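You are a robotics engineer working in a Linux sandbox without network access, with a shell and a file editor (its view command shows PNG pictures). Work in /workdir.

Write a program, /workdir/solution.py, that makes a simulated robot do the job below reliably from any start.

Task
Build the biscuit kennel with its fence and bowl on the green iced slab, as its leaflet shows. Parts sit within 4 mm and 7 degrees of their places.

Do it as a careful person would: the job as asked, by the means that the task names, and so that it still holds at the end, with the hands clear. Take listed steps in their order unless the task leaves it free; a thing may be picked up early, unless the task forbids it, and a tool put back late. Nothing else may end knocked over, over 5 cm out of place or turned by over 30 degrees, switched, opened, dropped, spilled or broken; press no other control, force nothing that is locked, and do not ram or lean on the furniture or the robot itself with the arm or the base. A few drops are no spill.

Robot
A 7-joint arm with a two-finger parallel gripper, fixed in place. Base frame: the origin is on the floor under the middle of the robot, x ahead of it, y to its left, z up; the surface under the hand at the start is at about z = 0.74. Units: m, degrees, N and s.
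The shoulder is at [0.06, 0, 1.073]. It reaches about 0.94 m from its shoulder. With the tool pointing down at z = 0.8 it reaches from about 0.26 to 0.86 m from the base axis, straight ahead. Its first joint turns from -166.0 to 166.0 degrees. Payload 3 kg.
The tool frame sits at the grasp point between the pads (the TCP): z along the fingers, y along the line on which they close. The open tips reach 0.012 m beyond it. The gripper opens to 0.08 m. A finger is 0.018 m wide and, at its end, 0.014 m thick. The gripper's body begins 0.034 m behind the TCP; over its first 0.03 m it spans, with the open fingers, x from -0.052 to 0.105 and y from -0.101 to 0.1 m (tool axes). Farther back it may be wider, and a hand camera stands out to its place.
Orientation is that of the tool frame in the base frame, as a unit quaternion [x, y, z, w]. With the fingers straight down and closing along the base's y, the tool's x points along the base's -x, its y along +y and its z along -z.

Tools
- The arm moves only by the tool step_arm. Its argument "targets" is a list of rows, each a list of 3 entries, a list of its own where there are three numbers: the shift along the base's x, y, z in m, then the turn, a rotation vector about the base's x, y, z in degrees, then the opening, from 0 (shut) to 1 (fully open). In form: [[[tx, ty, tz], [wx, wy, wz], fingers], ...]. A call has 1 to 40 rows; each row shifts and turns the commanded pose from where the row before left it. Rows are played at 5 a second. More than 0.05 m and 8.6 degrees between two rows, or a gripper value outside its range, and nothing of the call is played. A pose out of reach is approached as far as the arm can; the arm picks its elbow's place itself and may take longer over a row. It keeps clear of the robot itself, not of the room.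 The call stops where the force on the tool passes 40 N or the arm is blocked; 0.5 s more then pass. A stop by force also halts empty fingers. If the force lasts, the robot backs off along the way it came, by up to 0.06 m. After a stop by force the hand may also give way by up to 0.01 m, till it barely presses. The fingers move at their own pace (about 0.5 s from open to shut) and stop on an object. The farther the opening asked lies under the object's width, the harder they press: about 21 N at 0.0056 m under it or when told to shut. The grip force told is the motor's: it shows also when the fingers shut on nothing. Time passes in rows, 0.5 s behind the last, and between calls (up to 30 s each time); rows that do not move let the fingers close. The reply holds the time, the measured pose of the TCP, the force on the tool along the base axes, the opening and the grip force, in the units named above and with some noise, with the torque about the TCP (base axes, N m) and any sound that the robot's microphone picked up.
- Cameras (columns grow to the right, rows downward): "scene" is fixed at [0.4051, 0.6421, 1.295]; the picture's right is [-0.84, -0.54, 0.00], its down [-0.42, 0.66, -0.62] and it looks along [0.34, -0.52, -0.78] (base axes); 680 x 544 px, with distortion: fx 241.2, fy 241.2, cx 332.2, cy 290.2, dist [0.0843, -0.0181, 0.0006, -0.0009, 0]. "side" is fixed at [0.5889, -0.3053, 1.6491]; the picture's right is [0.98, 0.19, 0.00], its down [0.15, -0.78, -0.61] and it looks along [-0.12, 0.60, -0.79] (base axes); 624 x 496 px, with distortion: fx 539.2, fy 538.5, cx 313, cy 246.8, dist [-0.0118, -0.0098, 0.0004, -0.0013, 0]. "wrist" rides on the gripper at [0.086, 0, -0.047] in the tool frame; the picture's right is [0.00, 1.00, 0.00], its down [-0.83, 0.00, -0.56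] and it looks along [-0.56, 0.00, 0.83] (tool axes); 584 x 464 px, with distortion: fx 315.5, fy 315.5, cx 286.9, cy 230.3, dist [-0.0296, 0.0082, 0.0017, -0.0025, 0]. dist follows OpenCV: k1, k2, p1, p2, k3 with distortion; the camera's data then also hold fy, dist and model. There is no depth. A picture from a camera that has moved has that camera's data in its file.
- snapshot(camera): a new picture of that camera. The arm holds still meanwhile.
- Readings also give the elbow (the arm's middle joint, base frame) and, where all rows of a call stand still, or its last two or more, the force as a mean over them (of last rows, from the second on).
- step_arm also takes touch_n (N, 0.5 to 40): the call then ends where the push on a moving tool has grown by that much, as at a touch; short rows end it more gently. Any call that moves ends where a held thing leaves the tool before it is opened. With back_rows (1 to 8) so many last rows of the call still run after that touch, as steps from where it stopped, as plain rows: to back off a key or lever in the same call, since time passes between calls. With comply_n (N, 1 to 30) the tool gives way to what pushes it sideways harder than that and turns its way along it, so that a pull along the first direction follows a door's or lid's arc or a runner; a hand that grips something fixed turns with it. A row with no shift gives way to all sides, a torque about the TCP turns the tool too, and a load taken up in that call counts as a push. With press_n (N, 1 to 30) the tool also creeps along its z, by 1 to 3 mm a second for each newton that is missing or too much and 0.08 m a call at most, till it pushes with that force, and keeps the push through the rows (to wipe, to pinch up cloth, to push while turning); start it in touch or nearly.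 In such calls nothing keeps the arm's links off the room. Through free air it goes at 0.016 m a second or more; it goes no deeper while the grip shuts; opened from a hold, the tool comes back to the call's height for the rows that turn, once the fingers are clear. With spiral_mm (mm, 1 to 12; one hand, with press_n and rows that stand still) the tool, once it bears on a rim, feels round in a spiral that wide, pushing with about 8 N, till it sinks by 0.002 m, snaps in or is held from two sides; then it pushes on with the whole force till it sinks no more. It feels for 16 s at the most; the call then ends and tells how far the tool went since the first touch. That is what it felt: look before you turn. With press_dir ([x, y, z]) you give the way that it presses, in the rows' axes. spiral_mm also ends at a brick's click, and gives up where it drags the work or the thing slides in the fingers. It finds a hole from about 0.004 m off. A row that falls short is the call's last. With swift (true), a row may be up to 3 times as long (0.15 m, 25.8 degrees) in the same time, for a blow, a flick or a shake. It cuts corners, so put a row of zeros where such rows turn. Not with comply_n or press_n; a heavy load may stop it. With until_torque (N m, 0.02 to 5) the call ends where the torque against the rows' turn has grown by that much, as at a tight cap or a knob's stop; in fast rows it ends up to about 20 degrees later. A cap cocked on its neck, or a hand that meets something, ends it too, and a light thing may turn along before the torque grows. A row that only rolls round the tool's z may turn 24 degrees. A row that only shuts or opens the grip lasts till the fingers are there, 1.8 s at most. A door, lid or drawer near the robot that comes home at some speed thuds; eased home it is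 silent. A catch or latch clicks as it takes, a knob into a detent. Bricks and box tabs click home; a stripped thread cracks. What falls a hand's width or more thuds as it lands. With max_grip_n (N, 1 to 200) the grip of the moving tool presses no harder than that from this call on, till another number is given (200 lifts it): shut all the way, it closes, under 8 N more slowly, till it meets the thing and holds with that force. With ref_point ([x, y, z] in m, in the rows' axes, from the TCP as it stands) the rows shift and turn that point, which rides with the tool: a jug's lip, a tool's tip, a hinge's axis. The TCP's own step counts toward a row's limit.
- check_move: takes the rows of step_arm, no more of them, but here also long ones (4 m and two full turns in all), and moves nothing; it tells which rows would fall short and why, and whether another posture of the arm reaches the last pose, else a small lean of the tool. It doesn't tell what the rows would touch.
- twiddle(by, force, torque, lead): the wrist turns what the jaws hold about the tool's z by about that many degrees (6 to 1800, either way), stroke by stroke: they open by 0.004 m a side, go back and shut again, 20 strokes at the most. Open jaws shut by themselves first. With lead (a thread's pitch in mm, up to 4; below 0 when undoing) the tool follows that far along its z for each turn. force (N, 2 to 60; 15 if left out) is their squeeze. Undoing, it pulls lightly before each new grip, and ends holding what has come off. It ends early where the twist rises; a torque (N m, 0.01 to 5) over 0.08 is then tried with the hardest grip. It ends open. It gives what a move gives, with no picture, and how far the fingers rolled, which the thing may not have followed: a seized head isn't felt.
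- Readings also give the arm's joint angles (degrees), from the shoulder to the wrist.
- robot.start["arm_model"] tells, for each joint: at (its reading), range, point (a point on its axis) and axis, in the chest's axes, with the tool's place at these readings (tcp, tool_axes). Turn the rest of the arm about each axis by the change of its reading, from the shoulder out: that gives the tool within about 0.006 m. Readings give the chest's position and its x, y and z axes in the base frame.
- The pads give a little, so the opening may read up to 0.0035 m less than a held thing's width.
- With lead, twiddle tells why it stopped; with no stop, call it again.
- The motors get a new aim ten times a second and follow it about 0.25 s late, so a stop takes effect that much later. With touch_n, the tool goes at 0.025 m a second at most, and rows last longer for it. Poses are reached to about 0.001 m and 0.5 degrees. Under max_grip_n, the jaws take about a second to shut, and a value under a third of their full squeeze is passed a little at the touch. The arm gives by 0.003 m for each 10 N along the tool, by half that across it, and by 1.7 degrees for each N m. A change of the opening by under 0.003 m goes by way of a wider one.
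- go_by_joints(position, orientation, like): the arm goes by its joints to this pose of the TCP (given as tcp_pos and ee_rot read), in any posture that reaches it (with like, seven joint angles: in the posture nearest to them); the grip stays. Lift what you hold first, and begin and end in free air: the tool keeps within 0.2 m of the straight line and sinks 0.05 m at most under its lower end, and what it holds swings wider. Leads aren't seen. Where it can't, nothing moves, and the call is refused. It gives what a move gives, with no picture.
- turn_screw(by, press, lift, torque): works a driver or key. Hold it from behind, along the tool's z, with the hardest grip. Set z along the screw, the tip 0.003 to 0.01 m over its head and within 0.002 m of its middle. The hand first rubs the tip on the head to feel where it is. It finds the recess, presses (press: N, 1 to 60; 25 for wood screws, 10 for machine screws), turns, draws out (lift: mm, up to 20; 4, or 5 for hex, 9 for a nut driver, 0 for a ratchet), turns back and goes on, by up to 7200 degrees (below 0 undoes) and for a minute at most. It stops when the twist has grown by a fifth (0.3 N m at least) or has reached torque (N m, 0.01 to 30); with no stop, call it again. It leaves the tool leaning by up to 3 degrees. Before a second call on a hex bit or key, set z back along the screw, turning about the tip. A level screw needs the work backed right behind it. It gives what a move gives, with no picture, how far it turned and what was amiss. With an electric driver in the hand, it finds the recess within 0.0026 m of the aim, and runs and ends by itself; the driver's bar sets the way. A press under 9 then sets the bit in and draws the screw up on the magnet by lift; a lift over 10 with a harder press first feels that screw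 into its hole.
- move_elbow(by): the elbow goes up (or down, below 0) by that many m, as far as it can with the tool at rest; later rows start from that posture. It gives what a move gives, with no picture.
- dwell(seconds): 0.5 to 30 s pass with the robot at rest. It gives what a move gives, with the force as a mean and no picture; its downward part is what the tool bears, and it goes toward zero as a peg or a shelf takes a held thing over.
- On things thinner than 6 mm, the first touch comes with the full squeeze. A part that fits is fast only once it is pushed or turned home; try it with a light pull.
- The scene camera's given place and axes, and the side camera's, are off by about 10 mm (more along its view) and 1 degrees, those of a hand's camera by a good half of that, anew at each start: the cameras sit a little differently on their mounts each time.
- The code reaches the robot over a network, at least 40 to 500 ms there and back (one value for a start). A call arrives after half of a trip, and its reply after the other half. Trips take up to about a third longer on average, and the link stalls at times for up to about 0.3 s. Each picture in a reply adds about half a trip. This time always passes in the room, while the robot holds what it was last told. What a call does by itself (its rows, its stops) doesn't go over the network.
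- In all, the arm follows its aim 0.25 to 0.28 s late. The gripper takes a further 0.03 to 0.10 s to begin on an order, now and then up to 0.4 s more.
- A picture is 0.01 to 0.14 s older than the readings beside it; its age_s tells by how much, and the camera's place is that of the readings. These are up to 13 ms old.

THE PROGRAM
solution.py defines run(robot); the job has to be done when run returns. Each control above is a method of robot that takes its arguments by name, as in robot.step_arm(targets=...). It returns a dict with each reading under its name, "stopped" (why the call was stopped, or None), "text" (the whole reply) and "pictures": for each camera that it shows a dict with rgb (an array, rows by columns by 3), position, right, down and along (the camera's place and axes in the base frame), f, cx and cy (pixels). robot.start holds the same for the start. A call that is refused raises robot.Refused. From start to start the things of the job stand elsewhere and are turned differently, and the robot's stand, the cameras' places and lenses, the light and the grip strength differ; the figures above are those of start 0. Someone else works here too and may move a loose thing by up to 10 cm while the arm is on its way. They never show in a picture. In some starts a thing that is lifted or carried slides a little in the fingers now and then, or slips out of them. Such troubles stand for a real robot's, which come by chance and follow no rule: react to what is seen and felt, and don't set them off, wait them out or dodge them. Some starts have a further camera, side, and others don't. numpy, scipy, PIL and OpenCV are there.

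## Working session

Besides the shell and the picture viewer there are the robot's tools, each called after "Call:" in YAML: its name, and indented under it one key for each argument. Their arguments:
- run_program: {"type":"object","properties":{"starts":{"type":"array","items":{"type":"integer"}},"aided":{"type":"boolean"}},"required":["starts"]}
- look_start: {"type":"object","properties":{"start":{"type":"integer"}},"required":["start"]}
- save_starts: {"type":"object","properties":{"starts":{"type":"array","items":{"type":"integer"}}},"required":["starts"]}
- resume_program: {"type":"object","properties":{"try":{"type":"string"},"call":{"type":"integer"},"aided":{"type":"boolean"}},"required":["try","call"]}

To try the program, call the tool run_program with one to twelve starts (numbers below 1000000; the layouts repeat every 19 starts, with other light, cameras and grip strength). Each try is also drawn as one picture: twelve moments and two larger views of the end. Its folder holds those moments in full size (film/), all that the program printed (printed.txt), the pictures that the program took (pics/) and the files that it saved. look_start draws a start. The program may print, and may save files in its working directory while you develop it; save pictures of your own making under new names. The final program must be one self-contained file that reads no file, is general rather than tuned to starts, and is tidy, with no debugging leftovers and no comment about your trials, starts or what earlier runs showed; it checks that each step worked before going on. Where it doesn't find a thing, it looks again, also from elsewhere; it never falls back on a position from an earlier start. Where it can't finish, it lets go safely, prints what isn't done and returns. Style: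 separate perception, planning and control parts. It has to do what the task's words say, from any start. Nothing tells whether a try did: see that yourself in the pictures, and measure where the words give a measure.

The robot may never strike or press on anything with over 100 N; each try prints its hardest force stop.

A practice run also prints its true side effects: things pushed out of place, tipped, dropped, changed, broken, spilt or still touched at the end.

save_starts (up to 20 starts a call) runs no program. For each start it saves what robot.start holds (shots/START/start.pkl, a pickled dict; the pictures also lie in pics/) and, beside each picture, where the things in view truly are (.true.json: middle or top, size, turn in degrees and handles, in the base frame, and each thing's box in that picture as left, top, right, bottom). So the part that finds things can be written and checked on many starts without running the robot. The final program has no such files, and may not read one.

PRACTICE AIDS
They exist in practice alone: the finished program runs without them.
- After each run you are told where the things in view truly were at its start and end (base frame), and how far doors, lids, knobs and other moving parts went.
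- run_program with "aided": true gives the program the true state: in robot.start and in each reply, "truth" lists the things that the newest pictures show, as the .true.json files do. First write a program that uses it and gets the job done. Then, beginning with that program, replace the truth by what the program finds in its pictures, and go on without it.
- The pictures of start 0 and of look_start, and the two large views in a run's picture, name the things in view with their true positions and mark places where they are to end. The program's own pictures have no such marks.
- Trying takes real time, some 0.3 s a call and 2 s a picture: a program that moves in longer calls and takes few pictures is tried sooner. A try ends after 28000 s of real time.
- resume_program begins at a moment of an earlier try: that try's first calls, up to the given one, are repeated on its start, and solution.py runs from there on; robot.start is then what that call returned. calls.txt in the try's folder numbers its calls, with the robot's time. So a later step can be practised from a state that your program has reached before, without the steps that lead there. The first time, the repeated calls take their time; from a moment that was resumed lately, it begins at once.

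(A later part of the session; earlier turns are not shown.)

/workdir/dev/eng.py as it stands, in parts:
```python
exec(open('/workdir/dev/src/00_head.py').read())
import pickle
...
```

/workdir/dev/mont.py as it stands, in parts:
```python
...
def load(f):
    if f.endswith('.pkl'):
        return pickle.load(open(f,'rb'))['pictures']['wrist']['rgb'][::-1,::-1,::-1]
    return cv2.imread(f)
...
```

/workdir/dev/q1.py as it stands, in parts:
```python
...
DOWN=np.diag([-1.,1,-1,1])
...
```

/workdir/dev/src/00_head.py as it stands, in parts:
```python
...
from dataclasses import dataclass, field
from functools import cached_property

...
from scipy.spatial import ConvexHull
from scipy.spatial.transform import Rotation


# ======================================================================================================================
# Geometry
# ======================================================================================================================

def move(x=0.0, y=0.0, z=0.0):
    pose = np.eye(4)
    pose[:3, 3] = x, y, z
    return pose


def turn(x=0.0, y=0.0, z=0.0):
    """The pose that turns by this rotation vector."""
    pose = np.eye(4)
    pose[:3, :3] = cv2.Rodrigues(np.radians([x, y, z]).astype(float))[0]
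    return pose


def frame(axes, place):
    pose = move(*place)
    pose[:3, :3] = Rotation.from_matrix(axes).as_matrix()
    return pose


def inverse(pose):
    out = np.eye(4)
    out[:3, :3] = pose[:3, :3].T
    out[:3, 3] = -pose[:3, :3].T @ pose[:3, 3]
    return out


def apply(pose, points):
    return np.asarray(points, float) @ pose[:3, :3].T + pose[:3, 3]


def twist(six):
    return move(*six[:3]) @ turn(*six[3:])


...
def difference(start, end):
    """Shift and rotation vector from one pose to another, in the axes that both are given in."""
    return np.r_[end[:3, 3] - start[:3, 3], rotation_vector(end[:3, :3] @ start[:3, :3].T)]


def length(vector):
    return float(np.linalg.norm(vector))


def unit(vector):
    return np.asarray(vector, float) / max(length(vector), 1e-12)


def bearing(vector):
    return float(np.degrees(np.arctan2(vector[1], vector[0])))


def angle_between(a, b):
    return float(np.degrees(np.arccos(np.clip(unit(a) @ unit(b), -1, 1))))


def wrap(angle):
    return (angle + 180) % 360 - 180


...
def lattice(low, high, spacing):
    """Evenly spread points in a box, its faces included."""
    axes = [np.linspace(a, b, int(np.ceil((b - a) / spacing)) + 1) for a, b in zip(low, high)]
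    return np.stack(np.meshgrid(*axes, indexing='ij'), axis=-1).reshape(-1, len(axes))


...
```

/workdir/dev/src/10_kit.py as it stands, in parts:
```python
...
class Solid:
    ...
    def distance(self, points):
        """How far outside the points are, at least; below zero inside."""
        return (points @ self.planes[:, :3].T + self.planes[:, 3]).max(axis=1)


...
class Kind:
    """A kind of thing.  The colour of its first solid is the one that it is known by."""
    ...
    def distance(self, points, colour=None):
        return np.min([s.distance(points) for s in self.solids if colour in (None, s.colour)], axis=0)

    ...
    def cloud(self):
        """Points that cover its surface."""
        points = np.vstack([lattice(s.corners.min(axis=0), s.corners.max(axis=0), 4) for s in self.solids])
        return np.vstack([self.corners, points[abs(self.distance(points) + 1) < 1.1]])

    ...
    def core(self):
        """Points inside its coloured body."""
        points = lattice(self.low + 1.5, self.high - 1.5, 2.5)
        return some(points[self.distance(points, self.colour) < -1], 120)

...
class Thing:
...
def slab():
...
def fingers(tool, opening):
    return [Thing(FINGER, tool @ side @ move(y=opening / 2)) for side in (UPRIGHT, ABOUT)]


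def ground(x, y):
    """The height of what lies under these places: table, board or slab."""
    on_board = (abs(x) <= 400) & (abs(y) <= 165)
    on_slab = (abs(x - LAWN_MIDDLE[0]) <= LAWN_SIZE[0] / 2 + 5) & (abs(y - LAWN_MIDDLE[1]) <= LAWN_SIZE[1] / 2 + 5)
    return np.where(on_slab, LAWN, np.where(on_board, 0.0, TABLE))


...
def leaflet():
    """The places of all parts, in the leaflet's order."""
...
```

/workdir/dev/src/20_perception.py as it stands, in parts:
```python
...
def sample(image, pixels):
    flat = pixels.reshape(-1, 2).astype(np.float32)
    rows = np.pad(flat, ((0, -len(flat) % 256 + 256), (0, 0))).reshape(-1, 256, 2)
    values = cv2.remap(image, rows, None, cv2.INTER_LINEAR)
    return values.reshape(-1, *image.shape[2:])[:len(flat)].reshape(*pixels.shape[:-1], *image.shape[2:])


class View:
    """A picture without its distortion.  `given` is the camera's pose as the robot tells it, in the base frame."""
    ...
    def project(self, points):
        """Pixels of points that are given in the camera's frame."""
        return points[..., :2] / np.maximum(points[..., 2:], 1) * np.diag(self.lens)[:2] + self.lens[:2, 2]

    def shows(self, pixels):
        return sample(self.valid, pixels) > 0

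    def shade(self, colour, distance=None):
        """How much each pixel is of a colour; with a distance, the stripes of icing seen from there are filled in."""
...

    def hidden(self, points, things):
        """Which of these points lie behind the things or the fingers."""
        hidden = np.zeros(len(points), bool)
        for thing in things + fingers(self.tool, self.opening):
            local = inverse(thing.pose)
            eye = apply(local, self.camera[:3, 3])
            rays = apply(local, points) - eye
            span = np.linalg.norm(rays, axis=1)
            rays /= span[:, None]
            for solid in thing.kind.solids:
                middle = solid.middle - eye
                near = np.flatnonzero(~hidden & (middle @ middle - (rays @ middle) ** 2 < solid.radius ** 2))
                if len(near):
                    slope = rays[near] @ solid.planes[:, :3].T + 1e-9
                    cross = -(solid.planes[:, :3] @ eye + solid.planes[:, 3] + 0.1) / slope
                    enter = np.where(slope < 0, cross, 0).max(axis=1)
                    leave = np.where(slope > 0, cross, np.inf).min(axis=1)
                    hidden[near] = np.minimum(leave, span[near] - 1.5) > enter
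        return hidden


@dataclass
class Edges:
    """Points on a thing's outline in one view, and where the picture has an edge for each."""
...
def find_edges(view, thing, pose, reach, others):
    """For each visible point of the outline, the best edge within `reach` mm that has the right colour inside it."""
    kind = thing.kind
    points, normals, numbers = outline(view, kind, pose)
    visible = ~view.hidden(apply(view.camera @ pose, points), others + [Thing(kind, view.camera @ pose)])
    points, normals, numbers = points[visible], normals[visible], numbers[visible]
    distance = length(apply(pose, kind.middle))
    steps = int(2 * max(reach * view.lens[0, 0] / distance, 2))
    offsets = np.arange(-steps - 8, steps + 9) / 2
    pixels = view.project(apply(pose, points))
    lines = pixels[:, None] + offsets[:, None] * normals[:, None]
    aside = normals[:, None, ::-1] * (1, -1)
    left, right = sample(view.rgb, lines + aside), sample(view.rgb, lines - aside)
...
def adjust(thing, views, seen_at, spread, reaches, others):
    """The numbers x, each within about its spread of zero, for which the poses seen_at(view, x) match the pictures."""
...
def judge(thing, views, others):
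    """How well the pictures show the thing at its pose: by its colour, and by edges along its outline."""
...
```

View /workdir/dev/a.png

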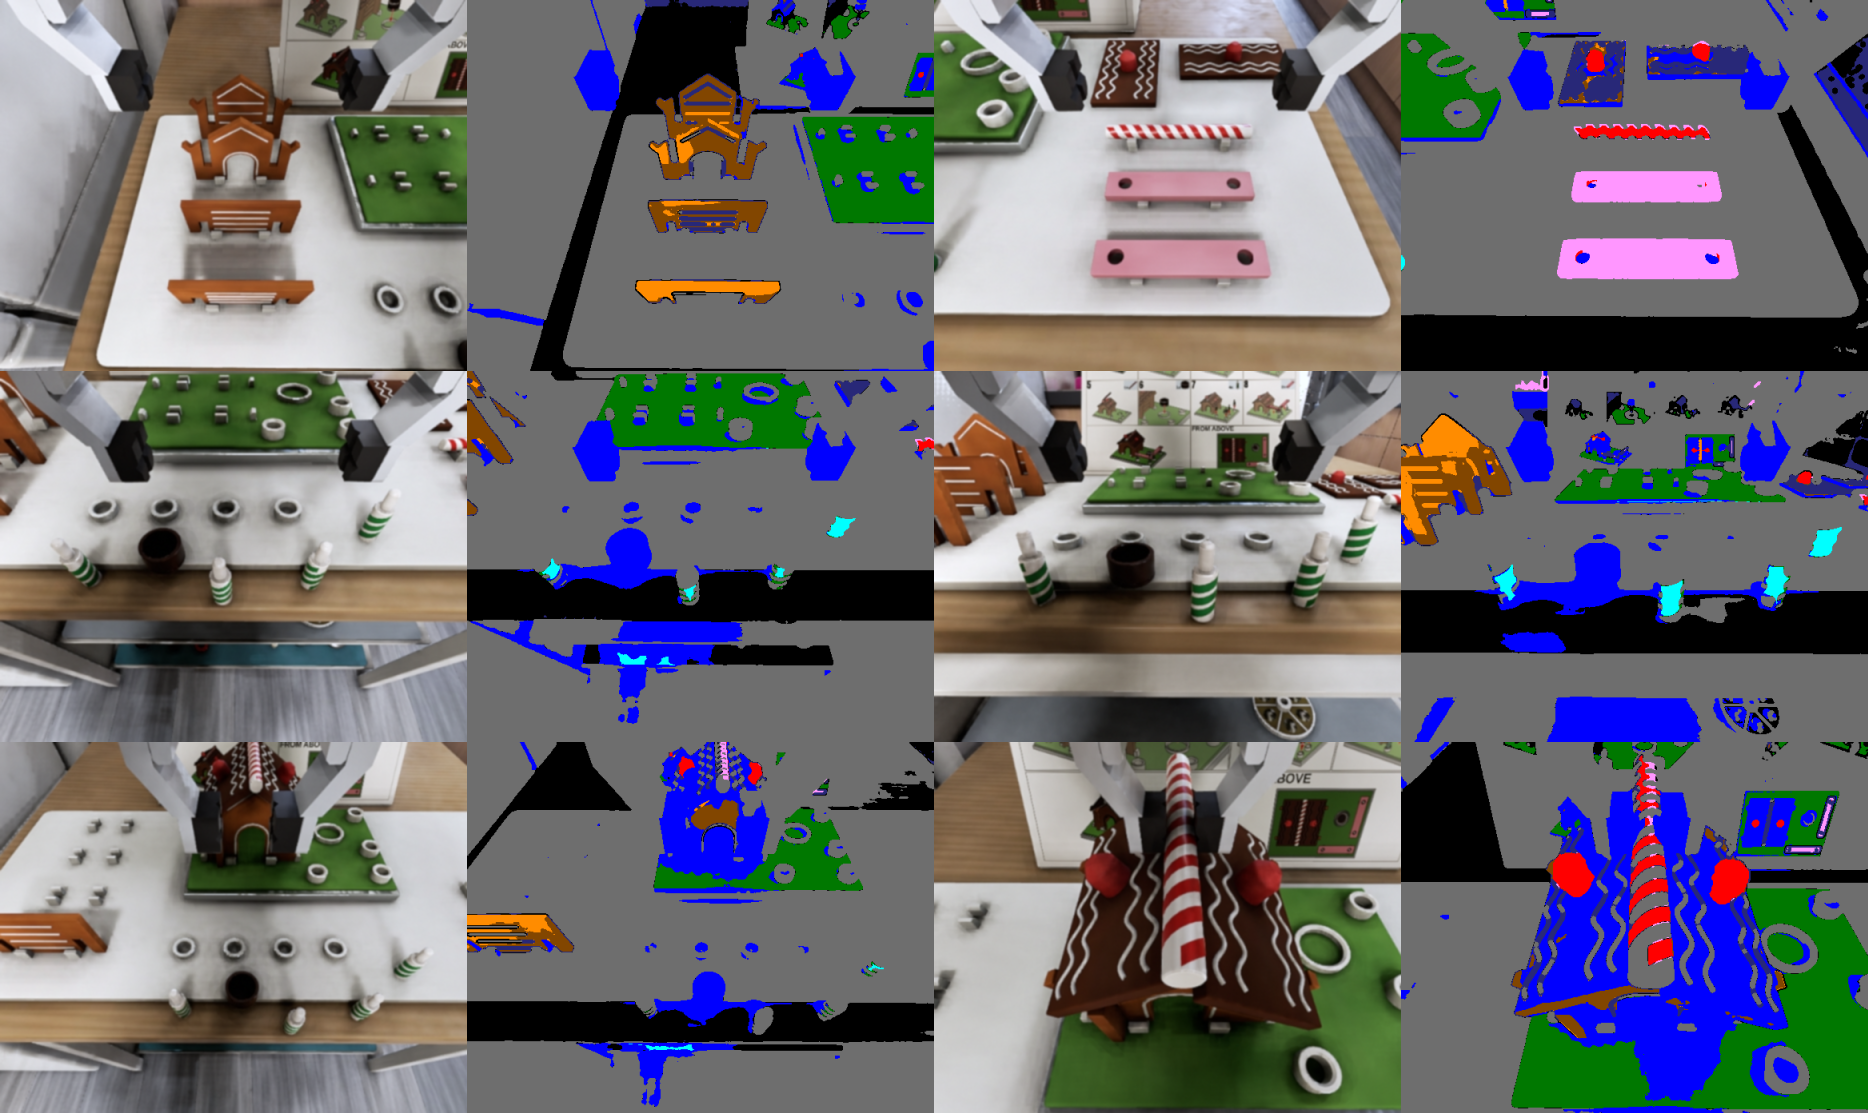

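```bash
cd /workdir && cat > dev/src/30_planning.py <<'E'


# ======================================================================================================================
# Planning
# ======================================================================================================================

CAMERA = np.array([86.0, 0.0, -47.0])       # in the tool frame
# The hand as boxes in the tool frame that reach back to the arm: x from, x to, half width, front end.
HAND = np.array([(-23, 23, 101, -34), (-33, 33, 102, -60), (-53, 0, 18, -44), (70, 109, 17, -45), (0, 80, 20, -56),
                 (-55, 55, 55, -95), (-80, 80, 80, -150)], float)
# A finger in the same way: half width along x, thickness, front end.
FINGERS = np.array([(9, 14, 12), (10, 21, -7), (11, 28, -15)], float)
# The room: the leaflet leans back behind the board, and a tall cupboard stands past the end with the racks.
ROOM = np.vstack([apply(move(y=186) @ turn(x=-30), lattice((-215, 0, 0), (220, 0, 310), 8)),
                  lattice((-437, -260, 0), (-437, 330, 450), 10)])
CARRY_HEIGHT = 62.0                         # things are carried no lower, so that they clear a post wherever it stands


def pointing(place, heading, lean=0.0):
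    """A tool pose.  The camera looks toward the heading, and a lean above zero raises it."""
    return move(*place) @ turn(z=heading) @ turn(y=lean) @ DOWN


def split_turn(tool):
    """The heading of a tool pose, and the rotation vector that leans it from there."""
    axis = np.cross((0, 0, -1), tool[:3, 2])
    lean = unit(axis) * angle_between((0, 0, -1), tool[:3, 2])
    return bearing(-(turn(*-lean) @ tool)[:3, 0]), lean


class Reach:
    """What the arm can reach with its elbow up.  `board` is the board's pose in the base frame."""

    def __init__(self, start):
        model = start['arm_model']
        points, axes = np.array(model['point']) * 1000, np.array(model['axis'])
        self.base_shoulder = np.array(start['chest position']) * 1000 + points[1] @ np.array(start['chest axes'])
        self.upper, self.fore = length(points[3] - points[1]), length(points[5] - points[3])
        self.crank = angle_between(points[5] - points[3], axes[4])
        hand = np.array(model['tcp']) * 1000 - points[5]
        self.ahead, self.aside = hand @ axes[6], length(np.cross(hand, axes[6]))
        self.roll_range = model['range'][6]
        self.board = np.eye(4)

    @property
    def shoulder(self):
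        return apply(inverse(self.board), self.base_shoulder)

    def posture(self, tool):
        """The stretch that is left in mm, and the bend and the roll of the wrist."""
        along = tool[:3, 2]
        hub = tool[:3, 3] - self.ahead * along - self.shoulder
        outward = unit(hub - (hub @ along) * along)
        wrist = hub - self.aside * outward
        span = length(wrist)
        cosine = (self.fore ** 2 + span ** 2 - self.upper ** 2) / (2 * self.fore * span)
        dip = np.arccos(min(cosine, 1)) + np.radians(self.crank) - np.arcsin(wrist[2] / span)
        forearm = np.r_[unit(wrist[:2]) * np.cos(dip), -np.sin(dip)]
        bend = bearing((forearm @ along, forearm @ outward))
        middle = np.mean(self.roll_range)
        roll = middle + wrap(bearing((-outward @ tool[:3, 0], outward @ tool[:3, 1])) - middle)
        return self.upper + self.fore - span, bend, roll

    def strain(self, tool):
        """A cost that grows toward the limits of the arm, and is infinite past them."""
        spare, bend, roll = self.posture(tool)
        margins = np.array([(spare - 5) / 5, (bend - 20) / 6, (160 - bend) / 6,
                            (roll - self.roll_range[0] - 8) / 8, (self.roll_range[1] - 8 - roll) / 8])
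        return np.inf if margins.min() < 0 else 1.5 * float(np.exp(-margins).sum())

    def drawn_in(self, tool, spare=8):
        """The pose, moved toward the robot as far as it takes to reach it."""
        inward = unit((self.shoulder - tool[:3, 3]) * (1, 1, 0))
        while self.posture(tool)[0] < spare:
            tool = move(*inward) @ tool
        return tool


class Obstacles:
    """The room, the board, the slab and the given things, as points."""

    def __init__(self, things):
        self.things = [BOARD, SLAB] + things
        flat = lattice((-430, -205), (480, 190), 5)
        clouds = [apply(thing.pose, thing.kind.cloud) for thing in self.things]
        clouds[:2] = [cloud[cloud[:, 2] > ground(*cloud[:, :2].T) + 1] for cloud in clouds[:2]]
        self.points = np.vstack([ROOM, np.c_[flat, ground(*flat.T)]] + clouds)

    def near(self, pose, low, high):
        """The points inside a box of the pose's frame, in that frame."""
        local = apply(inverse(pose), self.points)
        return local[((local > low) & (local < high)).all(axis=1)]

    def gaps(self, tool, opening):
        """The room left around the fingers and around the rest of the hand, in mm."""
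        x, y, z = self.near(tool, (-110, -130, -260), (140, 130, 40)).T[:, :, None]
        half, thick, tip = FINGERS.T
        around_fingers = abs(x) - half, abs(abs(y) - (opening + thick) / 2) - thick / 2, z - tip
        back, front, wide, end = HAND.T
        around_hand = np.maximum(back - x, x - front), abs(y) - wide, z - end
        return [float(np.sqrt(sum(np.maximum(d, 0) ** 2 for d in outside).min(initial=900)))
                for outside in (around_fingers, around_hand)]

    def gap(self, thing):
        """The room left around a thing, in mm."""
        points = self.near(thing.pose, thing.kind.low - 30, thing.kind.high + 30)
        return float(thing.kind.distance(points).min(initial=30))

    def crowding(self, tool, opening):
        """A cost that grows as the hand comes close to something, and is infinite where it is too close."""
        at_fingers, at_hand = self.gaps(tool, opening)
        if at_fingers < 1.2 or at_hand < 4:
            return np.inf
        return float(2 * np.exp(-(at_fingers - 1.2) / 2) + 3 * np.exp(-(at_hand - 4) / 4))


@cache
def holds(kind):
    """Ways to hold a kind of part, as tool poses in its frame with their costs, the cheapest first."""
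    leans = 0, 8, -8, 16, -16, 24, -24, 32, -32, 39, -39, 45
    if kind in (CLOSED_GABLE, DOORWAY_GABLE):
        ways = [(abs(a) / 20, pointing((0, 0, 81), 0, a)) for a in leans[:9]]
    elif kind is WALL:
        ways = [(abs(a) / 20 + abs(x) / 12, pointing((x, 0, 52), 0, a)) for a in leans[:7] for x in (0, -18, 18)]
    elif kind is ROOF:
        def height(a):
            return 8 + 9.5 * np.cos(np.radians(a)) + 9 * abs(np.sin(np.radians(a)))
        ways = [(abs(a) / 20, pointing((0, 0, height(a)), heading, a) @ move(z=-2.5))
                for a in leans for heading in range(0, 180, 15)]
    elif kind is STICK:
        ways = [(abs(a) / 20 + up / 10, ON_SIDE.T @ pointing((0, 0, up), 0, a)) for a in leans[:9] for up in (6, 8.5)]
    elif kind is BOWL:
        ways = [(abs(a) / 20 + z / 6, pointing((0, 0, z), 0, a) @ move(z=-2.5))
                for a in leans + (55, 65) for z in (17.5, 20, 22)]
    elif kind is POST:
        ways = [(abs(a) / 25 + z / 20, pointing((0, 0, z), 0, a) @ move(z=-2.5 - back))
                for a in leans + (52, 60, 68, 76) for z, back in ((27, 0), (33, 0), (28, 5))]
    else:
        ways = [(abs(a) / 20 + up / 6, pointing((0, 0, up), 0, a)) for a in leans[:9] for up in (3, 6.5, 9.5)]
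    return sorted(ways, key=lambda way: way[0])


def equals(kind, pose):
    """The poses that are as good as this one, with their costs.  A gable may also lean a little in its clips."""
    poses = [pose @ flip for flip in [UPRIGHT] + kind.flips]
    if kind.round:
        poses = [one @ turn(z=spin) for one in poses for spin in range(0, 360, 15)]
    tilts = (0, 1.5, -1.5, 3, -3, 4.5, -4.5, 6, -6, 7, -7) if kind in (CLOSED_GABLE, DOORWAY_GABLE) else (0,)
    return [(0.5 * abs(tilt), one @ turn(x=tilt)) for tilt in tilts for one in poses]


@dataclass
class Transfer:
    """How to take a thing and where to put it."""
    cost: float
    thing: Thing
    hold: np.ndarray                # the tool in the part's frame
    pick: np.ndarray                # the tool in the frame of the thing as it stands
    opening: float
    place: np.ndarray               # the part in the board frame


class Planner:
    def __init__(self, reach):
        self.reach = reach

    def cheapest(self, kind, poses, hold, obstacles, opening, heights):
        """Of these poses of a part, the one at which the hand holds it with the least trouble."""
        ranked = []
        for cost, pose in poses:
            tool = pose @ hold
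            slant = angle_between(tool[:3, 2], (0, 0, -1))
            if slant < 80 and abs(tool[2, 1]) < 0.75:
                cost += (slant / 40) ** 2 + abs(self.reach.posture(tool)[2] + 20) / 400
                ranked.append((cost + max(self.reach.strain(move(z=z) @ tool) for z in heights), pose))
        best = np.inf, None
        for cost, pose in sorted(ranked, key=lambda entry: entry[0]):
            if cost >= best[0]:
                break
            tool = pose @ hold
            cost += obstacles.crowding(tool, opening(tool))
            if cost < best[0]:
                eye = apply(tool, CAMERA + (0, 0, -40))
                cost += 3 * hidden(eye, apply(pose, kind.core[:12]), obstacles.things[:-1]).mean()
                best = min(best, (cost, pose), key=lambda entry: entry[0])
        return best

    def transfer(self, thing, places, others):
        """The best way to bring a thing to one of the places, or None."""
        kind, best = thing.kind, None
        around = Obstacles(others + [thing])
        stands = [(cost, pose) for cost, pose in equals(kind, thing.pose)]
        goals = [(Obstacles(others + [Thing(kind, place)]), equals(kind, place)) for place in places]

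        def opening(tool):
            off_centre = apply(inverse(thing.pose), tool[:3, 3])[1] if kind.colour == 'biscuit' else 0
            return kind.width + 14 + 2 * abs(off_centre)

        for cost, hold in holds(kind):
            if best and cost >= best.cost:
                break
            taking, stand = self.cheapest(kind, stands, hold, around, opening, (0, 20))
            for obstacles, poses in goals:
                if cost + taking < (best.cost if best else np.inf):
                    putting, place = self.cheapest(kind, poses, hold, obstacles, lambda _: kind.width + 9,
                                                   (0, kind.entry))
                    if cost + taking + putting < (best.cost if best else np.inf):
                        best = Transfer(cost + taking + putting, thing, hold, inverse(thing.pose) @ stand @ hold,
                                        opening(stand @ hold), place)
        return best

    def viewpoint(self, target, heading, lean, distance, obstacles):
        """A tool pose, as near to the one asked for as is safe, whose camera sees the target clear of the fingers."""
        tool = pointing((0, 0, 0), heading, lean)
        sight = apply(tool, CAMERA + distance * unit((-0.45, 0, 1)))
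        tool = move(*(np.array(target) - sight)) @ tool
        for _ in range(60):
            tool = self.reach.drawn_in(tool, 15)
            if min(obstacles.gaps(tool, 80)) > 18:
                break
            tool = move(*unit((-tool[0, 3], -100 - tool[1, 3], 400)) * 5) @ tool
        return tool

    def line(self, start, end, step=30.0):
        """Poses from one to another, one to a row, that set off and arrive gently.  The wrist rolls the way it can."""
        (heading, lean), (end_heading, end_lean) = split_turn(start), split_turn(end)
        swing = wrap(bearing(end[:3, 3] - self.reach.shoulder) - bearing(start[:3, 3] - self.reach.shoulder))
        roll = self.reach.posture(end)[2] - self.reach.posture(start)[2]
        spin = swing - roll + wrap(end_heading - heading - swing + roll)
        shift, tilt = end[:3, 3] - start[:3, 3], end_lean - lean
        rows = max(length(shift) / step, (abs(spin) + length(tilt)) / 8)
        count = int(np.ceil(max(1.5 * rows, np.sqrt(length(shift) * 15 / step), 1)))
        shares = np.arange(1, count + 1) / count
        return [move(*start[:3, 3] + s * shift) @ turn(*lean + s * tilt) @ turn(z=heading + s * spin) @ DOWN
                for s in 3 * shares ** 2 - 2 * shares ** 3]

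    def route(self, start, end, obstacles, opening, held=None, step=30.0):
        """Up, across and down, no higher than it has to be.  The pose of a held thing is given in the tool frame."""
        def clear(tool):
            if held:
                thing = Thing(held.kind, tool @ held.pose)
                if apply(thing.pose, held.kind.corners)[:, 2].min() < CARRY_HEIGHT or obstacles.gap(thing) < 12:
                    return False
            return tool[2, 3] > CARRY_HEIGHT + 15 and min(obstacles.gaps(tool, opening)) > 12

        for height in np.arange(min(start[2, 3], end[2, 3]), 480, 12):
            top = [self.reach.drawn_in(move(z=max(height - tool[2, 3], 0)) @ tool, 4) for tool in (start, end)]
            across = [self.reach.drawn_in(tool, 3) for tool in self.line(*top, step)]
            if all(clear(tool) for tool in [top[0]] + across):
                return self.line(start, top[0], step) + across + self.line(top[1], end, step)
        raise Trouble('there is no clear way for the hand')
E
cat > dev/src/40_control.py <<'E'


# ======================================================================================================================
# Control
# ======================================================================================================================

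class Arm:
    """Moves the tool through poses in the board frame, and keeps track of the pose that the robot was last told."""

    def __init__(self, robot, reach):
        self.robot, self.reach = robot, reach
        self.read(robot.start)
        self.told, self.grip = self.reading, self.opening

    def read(self, reply):
        self.reading = frame(Rotation.from_quat(reply['ee_rot']).as_matrix(), np.array(reply['tcp_pos']) * 1000)
        self.opening = reply['opening'] * 1000
        self.force = np.array(reply['wrist_force']) @ self.reach.board[:3, :3]

    @property
    def pose(self):
        return inverse(self.reach.board) @ self.reading

    @property
    def aim(self):
        return inverse(self.reach.board) @ self.told

    def play(self, poses, touch=None):
        """Goes through the poses, one to a row.  With a touch force the poses lie on a line: tells if it touched."""
        for first in range(0, len(poses), 40):
            start, rows = self.told, []
            for pose in poses[first:first + 40]:
                row = difference(self.told, self.reach.board @ pose).round(1)
                rows.append([(row[:3] / 1000).round(4).tolist(), row[3:].tolist(), float(np.clip(self.grip / 80, 0, 1))])
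                self.told = frame(turn(*row[3:])[:3, :3] @ self.told[:3, :3], self.told[:3, 3] + row[:3])
            try:
                reply = self.robot.step_arm(targets=rows, **({'touch_n': touch} if touch else {}))
            except self.robot.Refused as refusal:
                self.told = start
                raise Trouble(f'a move was refused ({refusal})') from None
            self.read(reply)
            stop = reply['stopped'] or ''
            if touch and 'as was asked' in stop:
                way = unit(self.told[:3, 3] - start[:3, 3])
                self.told = move(*way * (way @ (self.reading - self.told)[:3, 3])) @ self.told
                return True
            error = difference(self.told, self.reading)
            if stop or length(error[:3]) > 12 or length(error[3:]) > 6:
                self.told = self.reading
                raise Trouble(stop or 'the arm fell short')
        return False

    def creep(self, end, step, touch=None):
        """Goes straight to a pose at an even pace."""
        start, change = self.aim, difference(self.aim, end)
        count = int(np.ceil(max(length(change[:3]) / step, length(change[3:]) / 4, 1)))
        return self.play([frame(turn(*change[3:] * n / count)[:3, :3] @ start[:3, :3],
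                                start[:3, 3] + change[:3] * n / count) for n in range(1, count + 1)], touch)

    def settle(self, pose):
        """Goes to a pose nearby, in free air, and takes out the error that the readings show there."""
        for _ in range(4):
            self.creep(pose, 3)
            error = difference(self.told, self.reading)
            self.told = frame(turn(*error[3:] / 2)[:3, :3] @ self.told[:3, :3], self.told[:3, 3] + error[:3] / 2)
            if length(error[:3]) < 0.7 and length(error[3:]) < 0.5:
                break

    def set_fingers(self, opening):
        self.grip = opening
        self.play([self.aim] * 2)
E
python - <<'E'
s=open('/workdir/dev/src/20_perception.py').read()
a=s.index("    def hidden(self, points, things):"); b=s.index("@dataclass\nclass Edges")
s=s[:a]+'''    def hides(self, points, things):
        return hidden(self.camera[:3, 3], points, things + fingers(self.tool, self.opening))


def hidden(eye, points, things):
    """Which of the points lie behind the things, seen from the eye."""
    behind = np.zeros(len(points), bool)
    for thing in things:
        local = inverse(thing.pose)
        start = apply(local, eye)
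        rays = apply(local, points) - start
        span = np.linalg.norm(rays, axis=1)
        rays /= span[:, None]
        for solid in thing.kind.solids:
            middle = solid.middle - start
            near = np.flatnonzero(~behind & (middle @ middle - (rays @ middle) ** 2 < solid.radius ** 2))
            if len(near):
                slope = rays[near] @ solid.planes[:, :3].T + 1e-9
                cross = -(solid.planes[:, :3] @ start + solid.planes[:, 3] + 0.1) / slope
                enter = np.where(slope < 0, cross, 0).max(axis=1)
                leave = np.where(slope > 0, cross, np.inf).min(axis=1)
                behind[near] = np.minimum(leave, span[near] - 1.5) > enter
    return behind


'''+s[b:]
s=s.replace("view.hidden(","view.hides(")
s+='''

def spot_slab(view, height):
    """The rough pose of the board in the base frame, if the view shows the slab lying at about that height."""
    cell, low, size = 3.0, np.array([-200.0, -1000.0, height]), (450, 667)
    plane = view.lens @ (inverse(view.given) @ move(*low))[:3, [0, 1, 3]] * (cell, cell, 1)
    green = cv2.warpPerspective(view.shade('lawn') * view.valid, plane, size, flags=cv2.WARP_INVERSE_MAP) > 127
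    green &= lattice((0, 0), np.subtract(size, 1), 1).reshape(*size, 2).transpose(1, 0, 2) @ plane[2, :2] > -plane[2, 2]
    best = None
    for contour in cv2.findContours(green.astype(np.uint8), cv2.RETR_EXTERNAL, cv2.CHAIN_APPROX_SIMPLE)[0]:
        middle, sides, heading = cv2.minAreaRect(contour)
        off = abs(np.log((np.sort(sides)[::-1] + 1) * cell / LAWN_SIZE)).max()
        off += max(0.0, 0.75 - cv2.contourArea(contour) / (np.prod(sides) + 1))
        if off < 0.3 and (best is None or off < best[0]):
            best = off, low + (*np.multiply(middle, cell), 0), heading + 90 * (sides[1] > sides[0])
    if best is None:
        return None
    _, place, heading = best
    heading += 180 * (abs(wrap(heading + 90 - bearing(place))) > 90)        # the leaflet stands on the far side
    return move(*place) @ turn(z=heading) @ move(-LAWN_MIDDLE[0], -LAWN_MIDDLE[1], -LAWN)


class Eye:
    """The wrist camera, with what has been learnt about its mount and its colours."""

    def __init__(self, robot, arm):
        self.robot, self.arm = robot, arm
        self.mounts, self.mount_error, self.white = [], np.eye(4), np.ones(3)

    def look(self):
        view = View(self.robot.snapshot(camera='wrist')['pictures']['wrist'], self.arm.opening, self.white)
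        self.mounts.append(inverse(self.arm.reading) @ view.given)
        return self.locate(view)

    def locate(self, view):
        mount = np.median(self.mounts, axis=0)
        given = inverse(self.arm.reach.board) @ view.given
        view.camera, view.tool = given @ self.mount_error, given @ inverse(frame(mount[:3, :3], mount[:3, 3]))
        return view

    def balance(self, views):
        """Takes the bare board around the slab for white."""
        flat = lattice((-200, -90), (170, 150), 6)
        board = np.c_[flat, np.zeros(len(flat))][ground(*flat.T) == 0]
        pixels = [view.project(apply(inverse(view.camera), board)) for view in views]
        rgb = np.vstack([sample(view.rgb, p[view.shows(p)]) for view, p in zip(views, pixels)])
        top = rgb.max(axis=1)
        tint = np.median(rgb[(rgb.min(axis=1) > 0.65 * top) & (top > 0.4) & (top < 0.97)], axis=0)
        self.white = self.white * tint / tint.mean()
        for view in views:
            view.rgb, view.shades = view.rgb / np.float32(tint / tint.mean()), {}

    def calibrate(self, views):
        """Finds the board's pose and the camera's mount from views of the slab.  Tells how well they then fit."""
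        for kind, reaches in ((Kind('lawn', SLAB.kind.solids[:1]), (30, 15, 8, 4)), (SLAB.kind, (5, 3, 2, 1.5, 1.5))):
            x = adjust(Thing(kind, np.eye(4)), views, lambda view, x: inverse(view.camera @ twist(x[6:])) @ twist(x[:6]),
                       (20, 20, 20, 0.01, 0.01, 5, 8, 8, 10, 1, 1, 1), reaches, [])
            self.arm.reach.board = self.arm.reach.board @ twist(x[:6])
            self.mount_error = self.mount_error @ twist(x[6:])
            for view in views:
                self.locate(view)
        return judge(SLAB, views, [])
'''
open('/workdir/dev/src/20_perception.py','w').write(s)
s=open('/workdir/dev/src/00_head.py').read()
s=s.replace("import cached_property","import cache, cached_property")
s=s.replace('''import Rotation

''','''import Rotation


class Trouble(Exception):
    """A step has not gone as planned."""

''',1)
open('/workdir/dev/src/00_head.py','w').write(s)
E
cat >> dev/lib.py <<'E'
import json
ORG={}
def board_of(s):
    s%=19
    if s not in ORG:
        for c in ('scene','wrist'):
            g=[t for t in json.load(open(f'/workdir/shots/{s}/pics/000_{c}.true.json'))['things'] if t['name'].startswith('closed')]
            if g: break
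        o=np.array(g[0]['centre'][:2])*1000-turn(z=-45)[:2,:2]@[-270,115]; o0=np.array([529.2,319.7]); o=o0+np.round((o-o0)/35.355)*35.355
        ORG[s]=move(o[0],o[1],749.1)@turn(z=-45)
    return ORG[s]
NAMES={'closed':CLOSED_GABLE,'doorway':DOORWAY_GABLE,'wall':WALL,'roof':ROOF,'stick':STICK,'bowl':BOWL,'post':POST,'rail':RAIL}
def from_truth(truth,F):
    out=[]
    for t in truth:
        k=[v for n,v in NAMES.items() if n in t['name']]
        if not k: continue
        k=k[0]; p=apply(inverse(F),np.array(t['centre'])*1000); y=t['yaw']+45
        R=turn(z=y-90)@ON_SIDE if k is STICK else turn(z=y)
        th=Thing(k,move(*p)@R@move(*-k.middle)); th.tilt=t['tilt']; out.append(th)
    return out
def layout(s):
    th={}
    for f in glob.glob(f'/workdir/shots/{s}/pics/*.true.json'):
        for t in json.load(open(f))['things']: th[(t['name'],tuple(t['centre']))]=t
    return from_truth(th.values(),board_of(s))
def start_of(s): return pickle.load(open(f'/workdir/shots/{s}/start.pkl','rb'))
E
cat > dev/t4.py <<'E'
from lib import *
for s in range(19):
    st=start_of(s); out=[]
    for c,p in st['pictures'].items():
        b=spot_slab(View(p),740+27)
        out.append(f"{c} {None if b is None else difference(board_of(s),b)[[0,1,5]].round()}")
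    print(s,*out,sep=' | ')
E
cat > dev/t5.py <<'E'
from lib import *
for s in map(int,sys.argv[1:]):
    R=Reach(start_of(s)); R.board=board_of(s); P=Planner(R); loose=layout(s); placed=[]; print('---',s,R.shoulder)
    for seat in leaflet():
        t0=time.time(); c=[t for t in loose if t.kind is seat.kind]
        if not c: print('  none',seat.name); continue
        t=c[0]; loose.remove(t)
        pl=P.transfer(t,[move(z=4*(seat.kind is STICK))@seat.pose],loose+placed)
        if pl is None: print('  NO PLAN',seat.name,t.pose[:3,3])
        else:
            a=t.pose@pl.pick; b=pl.place@pl.hold
            f=lambda T,ob,op:f"h {split_turn(T)[0]:4.0f} lean {length(split_turn(T)[1]):2.0f} post {np.round(R.posture(T))} gaps {np.round(ob.gaps(T,op),1)}"
            print(f"  {seat.name:11s} {pl.cost:4.1f} {t.pose[:2,3].round()} z {pl.hold[2,3]:.0f} {f(a,Obstacles(loose+placed+[t]),pl.opening)} | {f(b,Obstacles(loose+placed),t.kind.width+9)} {time.time()-t0:.1f}s")
        placed.append(Thing(seat.kind,seat.pose))
E
cd dev && python t4.py && python t5.py 0 17 10 7
```

```text
0 | scene [-2. -8. -0.] | wrist [-5. -6. -0.] | side [ 2. -5. -0.]
1 | scene [-13.  -3.  -0.] | wrist [-2. -5. -1.] | side [ 4.  5. -0.]
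2 | scene [-17.  -4.  -0.] | wrist None | side [ -2. -15.  -0.]
3 | scene [-5. 19. -0.] | wrist None | side [-8.  6. -1.]
4 | scene [-17.   6.  -0.] | wrist [-6. -4. -0.] | side [ -0. -22.  -0.]
5 | scene [10. 45.  1.] | wrist [-3.  6. -0.] | side [-0. 22. -1.]
6 | scene [ 2. 11. -0.] | wrist [-1. -1.  1.] | side [-11.   5.  -0.]
7 | scene [ 0.  1. -0.] | wrist [-6.  3. -0.] | side [ 1.  7. -0.]
8 | scene [-18.  -3.   1.] | wrist [ 16. -20.  -0.] | side [-19.  -8.  -0.]
9 | scene [15. 19.  1.] | wrist [-9.  4. -0.] | side [  7. -14.  -0.]
10 | scene [-19.   2.  -0.] | wrist [-15.  -2.  -0.] | side [18. -8. -0.]
11 | scene [17.  2. -0.] | wrist [ 19. -19.  -0.] | side [-13.  -1.  -0.]
12 | scene [ 5.  8. -0.] | wrist None | side [-9. 27. -0.]
13 | scene [ -4. -37.  -0.] | wrist [-2. -5. -0.] | side [-8.  1. -0.]
14 | scene [ 2. -1.  2.] | wrist [  1. -13.  -0.] | side [ 7. 17. -0.]
15 | scene [ 6. -1. -0.] | wrist None | side [ 20. -16.  -0.]
16 | scene [17. -6. -1.] | wrist None | side [ -3. -12.  -0.]
17 | scene [31. -9. -0.] | wrist [-15.  -5.  -1.] | side [  9. -16.  -0.]
18 | scene [-27.  14.  -0.] | wrist [-1.  1. -0.] | side [-14.  -9.  -0.]
--- 0 [-105.85 -557.98  323.9 ]
  back gable   1.2 [-270.  115.] z 81 h  180 lean  0 post [114.  45. -76.] gaps [ 7.2 15.2] | h  180 lean  0 post [147.  43. -95.] gaps [30. 30.] 0.6s
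  front gable  1.4 [-270.   40.] z 81 h  180 lean  0 post [186.  36. -75.] gaps [ 7.2 15.2] | h  180 lean  0 post [226.  34. -96.] gaps [30.  15.2] 0.4s
  right wall   1.9 [-270.  -35.] z 52 h  180 lean  0 post [255.  26. -73.] gaps [ 7.2 24.2] | h   90 lean  0 post [180.  36.  -9.] gaps [25.2 10.3] 0.2s
  left wall    3.6 [-270. -110.] z 52 h  180 lean  8 post [315.  24. -66.] gaps [ 7.2 20.7] | h   90 lean  8 post [158.  47.  -1.] gaps [18.5  6.2] 0.2s
  left roof    3.6 [215.  85.] z 20 h  105 lean  0 post [ 82.  44. -41.] gaps [ 2.  24.9] | h  105 lean 35 post [180.  49.  -5.] gaps [14.2 30. ] 3.6s
  right roof   3.6 [334. 103.] z 21 h   91 lean  8 post [ 28.  48. -37.] gaps [ 2.2 30. ] | h   -0 lean 27 post [160.  53.  74.] gaps [12.8 30. ] 2.3s
  ridge stick  1.5 [270. -25.] z 0 h   -0 lean  0 post [148.  35.  55.] gaps [10.4 30. ] | h   90 lean  0 post [186.  42.  -5.] gaps [ 5.7 30. ] 0.5s
  bowl         6.9 [ -62. -159.] z 24 h -104 lean 16 post [ 338.   32. -173.] gaps [ 7.2 13.2] | h  180 lean 16 post [ 131.   46. -111.] gaps [ 4.8 21.2] 9.2s
  post 1       5.0 [ -16. -189.] z 35 h -128 lean 16 post [ 362.   29. -159.] gaps [ 7.1 19.7] | h  165 lean 16 post [238.  30. -97.] gaps [10.4 14.4] 10.6s
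  post 2       4.1 [-120. -175.] z 35 h   97 lean 16 post [354.  31.  -4.] gaps [ 7.1 19.7] | h   45 lean 16 post [161.  53.  21.] gaps [10.3 25.7] 5.2s
  post 3       3.7 [ 104. -137.] z 35 h   76 lean  8 post [301.  29. -12.] gaps [ 7.1 19.4] | h   30 lean  8 post [149.  45.  38.] gaps [11.5 22.8] 5.6s
  post 4       4.0 [  52. -177.] z 35 h   77 lean 16 post [326.  34.  -8.] gaps [ 7.1 19.7] | h   60 lean 16 post [37. 73. 11.] gaps [10.4 24.4] 5.9s
  side rail    2.7 [270. -81.] z 6 h   -0 lean  0 post [190.  29.  52.] gaps [ 5.4 30. ] | h   90 lean  0 post [135.  40. -19.] gaps [14.7 11.4] 0.3s
  front rail   3.1 [ 270. -136.] z 6 h   -0 lean  0 post [232.  24.  48.] gaps [ 5.4 30. ] | h  180 lean  0 post [ 231.   30. -108.] gaps [20.7 24.2] 0.4s
--- 17 [-105.78 -707.91  324.1 ]
  back gable  11.0 [-270.  115.] z 81 h -179 lean 17 post [  8.  57. -85.] gaps [4.9 7.4] | h   -0 lean 16 post [ 6. 68. 91.] gaps [30. 30.] 0.7s
  front gable  1.2 [-270.   40.] z 81 h  180 lean  0 post [ 41.  57. -78.] gaps [ 7.2 15.2] | h  180 lean  0 post [ 77.  52. -94.] gaps [30.  15.2] 0.3s
  right wall   1.3 [-270.  -35.] z 52 h  180 lean  0 post [111.  43. -76.] gaps [ 7.2 24.2] | h   90 lean  0 post [32. 58. -7.] gaps [25.2 10.3] 0.2s
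  left wall    1.4 [-270. -110.] z 52 h  180 lean  0 post [183.  34. -75.] gaps [ 7.2 24.2] | h   90 lean  0 post [38. 57. -1.] gaps [25.2 10.3] 0.2s
  left roof    7.2 [215.  85.] z 23 h -120 lean 24 post [  13.   32. -170.] gaps [ 2.  15.2] | h -113 lean 51 post [  93.   44. -136.] gaps [14.2 29. ] 0.5s
  NO PLAN right roof [334.82  59.38  -0.1 ]
  ridge stick  1.4 [270. -25.] z 0 h   -0 lean  0 post [22. 57. 61.] gaps [10.4 30. ] | h   90 lean  0 post [37. 63. -4.] gaps [ 5.7 30. ] 0.3s
  bowl         9.2 [ -58. -154.] z 24 h   25 lean 32 post [175.  55.  51.] gaps [ 6.7 21.2] | h  -30 lean 32 post [25. 54. 94.] gaps [ 3.2 10.4] 6.6s
  post 1       4.5 [-172.   76.] z 35 h   26 lean 16 post [33. 50. 75.] gaps [ 7.1 14.8] | h  165 lean 16 post [ 96.  46. -93.] gaps [10.4 14.4] 7.3s
  post 2       3.0 [-315.  -70.] z 36 h  168 lean  0 post [130.  38. -60.] gaps [ 7.1 19.5] | h  120 lean  0 post [ 76.  48. -47.] gaps [12.5 24.5] 6.6s
  post 3       3.4 [-277.   73.] z 35 h  115 lean  8 post [ 30.  47. -13.] gaps [ 7.1 19.4] | h  135 lean  8 post [ 43.  50. -64.] gaps [11.5 16.2] 4.0s
  post 4       5.3 [350. -64.] z 35 h  159 lean 24 post [ 28.  54. -94.] gaps [ 7.1 20.5] | h -135 lean 24 post [  16.   39. -143.] gaps [ 9.4 14.6] 4.1s
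  side rail    3.4 [270. -81.] z 10 h   -0 lean  8 post [82. 40. 62.] gaps [ 7.2 30. ] | h   90 lean  8 post [ 18.  53. -16.] gaps [16.8 11.1] 0.5s
  front rail   2.2 [ 270. -136.] z 6 h   -0 lean  0 post [115.  39.  57.] gaps [ 5.4 30. ] | h  180 lean  0 post [  88.   47. -104.] gaps [20.7 24.2] 0.4s
--- 10 [ -55.78 -707.76  323.9 ]
  NO PLAN back gable [-269.97  114.53   -0.1 ]
  front gable  1.1 [-270.   40.] z 81 h  180 lean  0 post [ 29.  60. -74.] gaps [ 7.2 15.2] | h  180 lean  0 post [ 79.  52. -90.] gaps [30.  15.2] 0.4s
  right wall   1.3 [-270.  -35.] z 52 h  180 lean  0 post [ 98.  45. -72.] gaps [ 7.2 24.2] | h   90 lean  0 post [37. 57. -3.] gaps [25.2 10.3] 0.3s
  left wall    1.4 [-270. -110.] z 52 h  180 lean  0 post [169.  35. -70.] gaps [ 7.2 24.2] | h   90 lean  0 post [37. 57.  3.] gaps [25.2 10.3] 0.3s
  left roof    5.4 [215.  85.] z 22 h   75 lean 16 post [12. 42. -4.] gaps [ 2.  17.6] | h   80 lean 42 post [74. 50. 28.] gaps [14.2 30. ] 0.9s
  right roof   5.8 [358.  40.] z 23 h   91 lean 24 post [  6.  40. -38.] gaps [ 2.  19.3] | h   13 lean 13 post [56. 52. 70.] gaps [12.4 30. ] 0.6s
  ridge stick  1.4 [270. -26.] z 0 h   -0 lean  0 post [45. 51. 64.] gaps [10.4 30. ] | h   90 lean  0 post [39. 62. -0.] gaps [ 5.7 30. ] 0.4s
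  bowl         6.4 [  96. -161.] z 24 h -117 lean  8 post [ 204.   37. -169.] gaps [ 7.2 25.8] | h  165 lean  8 post [ 16.  60. -87.] gaps [ 5.4 11.2] 7.3s
  post 1       4.4 [-295. -175.] z 35 h -126 lean 16 post [ 184.   41. -126.] gaps [ 7.1 19.7] | h  165 lean 16 post [108.  43. -89.] gaps [10.4 14.4] 8.4s
  post 2       3.5 [ -87. -189.] z 35 h   81 lean  8 post [251.  32.  12.] gaps [ 7.1 18.9] | h  120 lean  8 post [ 68.  56. -42.] gaps [11.5 18.4] 7.4s
  post 3       3.4 [ -28. -149.] z 35 h  111 lean  8 post [214.  37. -22.] gaps [ 7.1 19.4] | h  150 lean  8 post [ 34.  60. -70.] gaps [11.5 21.5] 5.7s
  post 4       4.8 [ 156. -125.] z 35 h   85 lean 16 post [123.  56. -14.] gaps [ 7.1 19.7] | h -135 lean 16 post [   8.   50. -142.] gaps [10.3 23.6] 3.1s
  side rail    3.3 [270. -80.] z 10 h  180 lean  8 post [  80.   49. -120.] gaps [ 7.2 30. ] | h   90 lean  8 post [ 31.  49. -13.] gaps [16.8 11.1] 0.3s
  front rail   2.2 [ 270. -135.] z 6 h   -0 lean  0 post [140.  35.  60.] gaps [ 5.4 30. ] | h  180 lean  0 post [  99.   45. -100.] gaps [20.7 24.2] 0.2s
--- 7 [-205.66 -607.75  323.8 ]
  back gable   1.2 [-271.  115.] z 81 h  180 lean  0 post [ 81.  50. -85.] gaps [ 7.2 15.2] | h  180 lean  0 post [  82.   51. -102.] gaps [30. 30.] 0.2s
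  front gable  1.3 [-271.   40.] z 81 h  180 lean  0 post [155.  40. -84.] gaps [ 7.2 15.2] | h  180 lean  0 post [ 160.   41. -104.] gaps [30.  15.2] 0.2s
  right wall   1.6 [-271.  -35.] z 52 h  180 lean  0 post [227.  29. -84.] gaps [ 7.2 24.2] | h   90 lean  0 post [110.  45. -16.] gaps [25.2 10.3] 0.1s
  left wall    2.4 [-271. -110.] z 52 h  180 lean  0 post [300.  22. -83.] gaps [ 7.2 24.2] | h   90 lean  0 post [128.  42. -10.] gaps [25.2 10.3] 0.2s
  left roof    4.2 [214.  85.] z 21 h   90 lean  8 post [ 13.  52. -33.] gaps [ 2.2 24.8] | h   93 lean 36 post [166.  36.   2.] gaps [14.2 30. ] 0.8s
  NO PLAN right roof [390.38  49.07  -0.1 ]
  ridge stick  1.3 [269. -25.] z 0 h   -0 lean  0 post [49. 51. 51.] gaps [10.4 30. ] | h   90 lean  0 post [121.  49. -13.] gaps [ 5.7 30. ] 0.1s
  bowl         6.5 [ -47. -176.] z 24 h -136 lean 16 post [ 284.   36. -157.] gaps [ 7.2 27.5] | h  180 lean 16 post [  47.   61. -116.] gaps [ 4.8 21.2] 3.5s
  post 1       5.0 [-151. -159.] z 35 h -110 lean 16 post [ 289.   38. -169.] gaps [ 7.1 11.6] | h  165 lean 16 post [ 153.   42. -103.] gaps [10.4 14.4] 5.0s
  post 2       4.0 [-341.  -75.] z 36 h -178 lean  0 post [250.  24. -78.] gaps [ 7.1 12.9] | h  120 lean  0 post [130.  40. -58.] gaps [12.5 24.5] 5.3s
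  post 3       3.6 [-170. -116.] z 35 h   97 lean  8 post [279.  31. -10.] gaps [ 7.1 19.4] | h   30 lean  8 post [62. 58. 32.] gaps [11.5 22.8] 7.1s
  post 4       3.9 [-249. -143.] z 35 h  112 lean  8 post [305.  28. -15.] gaps [ 7.1 19.4] | h -150 lean  8 post [  37.   49. -142.] gaps [11.5 18.4] 5.1s
  side rail    2.4 [269. -80.] z 6 h   -0 lean  0 post [90. 43. 48.] gaps [ 5.4 30. ] | h   90 lean  0 post [ 52.  53. -25.] gaps [14.7 11.4] 0.4s
  front rail   2.3 [ 269. -135.] z 6 h   -0 lean  0 post [129.  37.  45.] gaps [ 5.4 30. ] | h  180 lean  0 post [ 148.   39. -115.] gaps [20.7 24.2] 0.3s
```

```bash
cd /workdir && python - <<'E'
s=open('/workdir/dev/src/30_planning.py').read()
s=s.replace("(bend - 20) / 6,","(bend - 7) / 3,")
s=s.replace("""ways = [(abs(a) / 20, pointing((0, 0, 81), 0, a)) for a in leans[:9]]""","""ways = [(abs(a) / 20 + abs(x) / 20 + (z > 81), pointing((x, 0, z), 0, a))
                for a in leans[:11] for x, z in ((0, 81), (0, 88), (12, 81), (-12, 81), (24, 73), (-24, 73))]""")
s=s.replace("6, -6, 7, -7)","6, -6, 7, -7, 8, -8)")
open('/workdir/dev/src/30_planning.py','w').write(s)
E
cd dev && python t5.py 10 | head -3; cat > t6.py <<'E'
from lib import *
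for s in (7,17,4):
    R=Reach(start_of(s)); R.board=board_of(s); P=Planner(R); L=layout(s); t=[t for t in L if t.kind is ROOF and t.pose[0,3]>300][0]
    ob=Obstacles([x for x in L if x.kind is not ROOF]+[t]); out=[]
    for c,h in holds(ROOF):
        for _,p in equals(ROOF,t.pose):
            T=p@h; out.append((R.posture(T)[0],split_turn(T)[0],length(split_turn(T)[1]),R.posture(T)[1:],T))
    out.sort(key=lambda o:-o[0]); print(s)
    for o in out[:7]: print('  ',np.round(o[:3],1),np.round(o[3]),np.round(ob.gaps(o[4],32),1))
E
python t6.py
```

```text
--- 10 [ -55.78 -707.76  323.9 ]
  back gable  12.1 [-270.  115.] z 88 h -179 lean 18 post [  6.  57. -82.] gaps [ 5.3 13.1] | h   -0 lean 16 post [ 5. 70. 94.] gaps [30. 30.] 3.7s
  front gable  1.1 [-270.   40.] z 81 h  180 lean  0 post [ 29.  60. -74.] gaps [ 7.2 15.2] | h  180 lean  0 post [ 79.  52. -90.] gaps [30.  15.2] 0.6s
7
   [   8.8 -130.    45. ] [   7. -185.] [ 2.  11.3]
   [   8. -145.   45.] [  11. -154.] [ 2.  12.9]
   [   7.1 -115.    45. ] [  14. -214.] [ 2.  10.5]
   [   5.3 -130.    39. ] [  17. -184.] [ 2.1 18.4]
   [ 5.3 50.  39. ] [17. -4.] [2.1 0. ]
   [   3.9 -145.    39. ] [  20. -158.] [ 2.  18.5]
   [ 3.9 35.  39. ] [20. 22.] [2. 0.]
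17
   [  10.7 -117.    45. ] [   6. -186.] [2.  9.4]
   [  10. -132.   45.] [  10. -155.] [2. 3.]
   [   8.8 -102.    45. ] [  14. -215.] [2.  5.3]
   [   7.2 -117.    39. ] [  16. -185.] [ 2.1 14.2]
   [ 7.2 63.  39. ] [16. -5.] [2.1 0. ]
   [   6. -132.   39.] [  19. -159.] [ 2.  10.9]
   [ 6. 48. 39.] [19. 21.] [2. 0.]
4
   [  13.7 -120.    45. ] [   5. -186.] [ 2.  10.5]
   [  13. -135.   45.] [   9. -154.] [ 2.  11.3]
   [  12. -105.   45.] [  12. -215.] [ 2.  10.7]
   [  10.3 -120.    39. ] [  14. -185.] [ 2.1 17.8]
   [10.3 60.  39. ] [14. -5.] [2.1 0. ]
   [   9. -135.   39.] [  17. -158.] [ 2.1 18.4]
   [ 9. 45. 39.] [17. 22.] [2.1 0. ]
```

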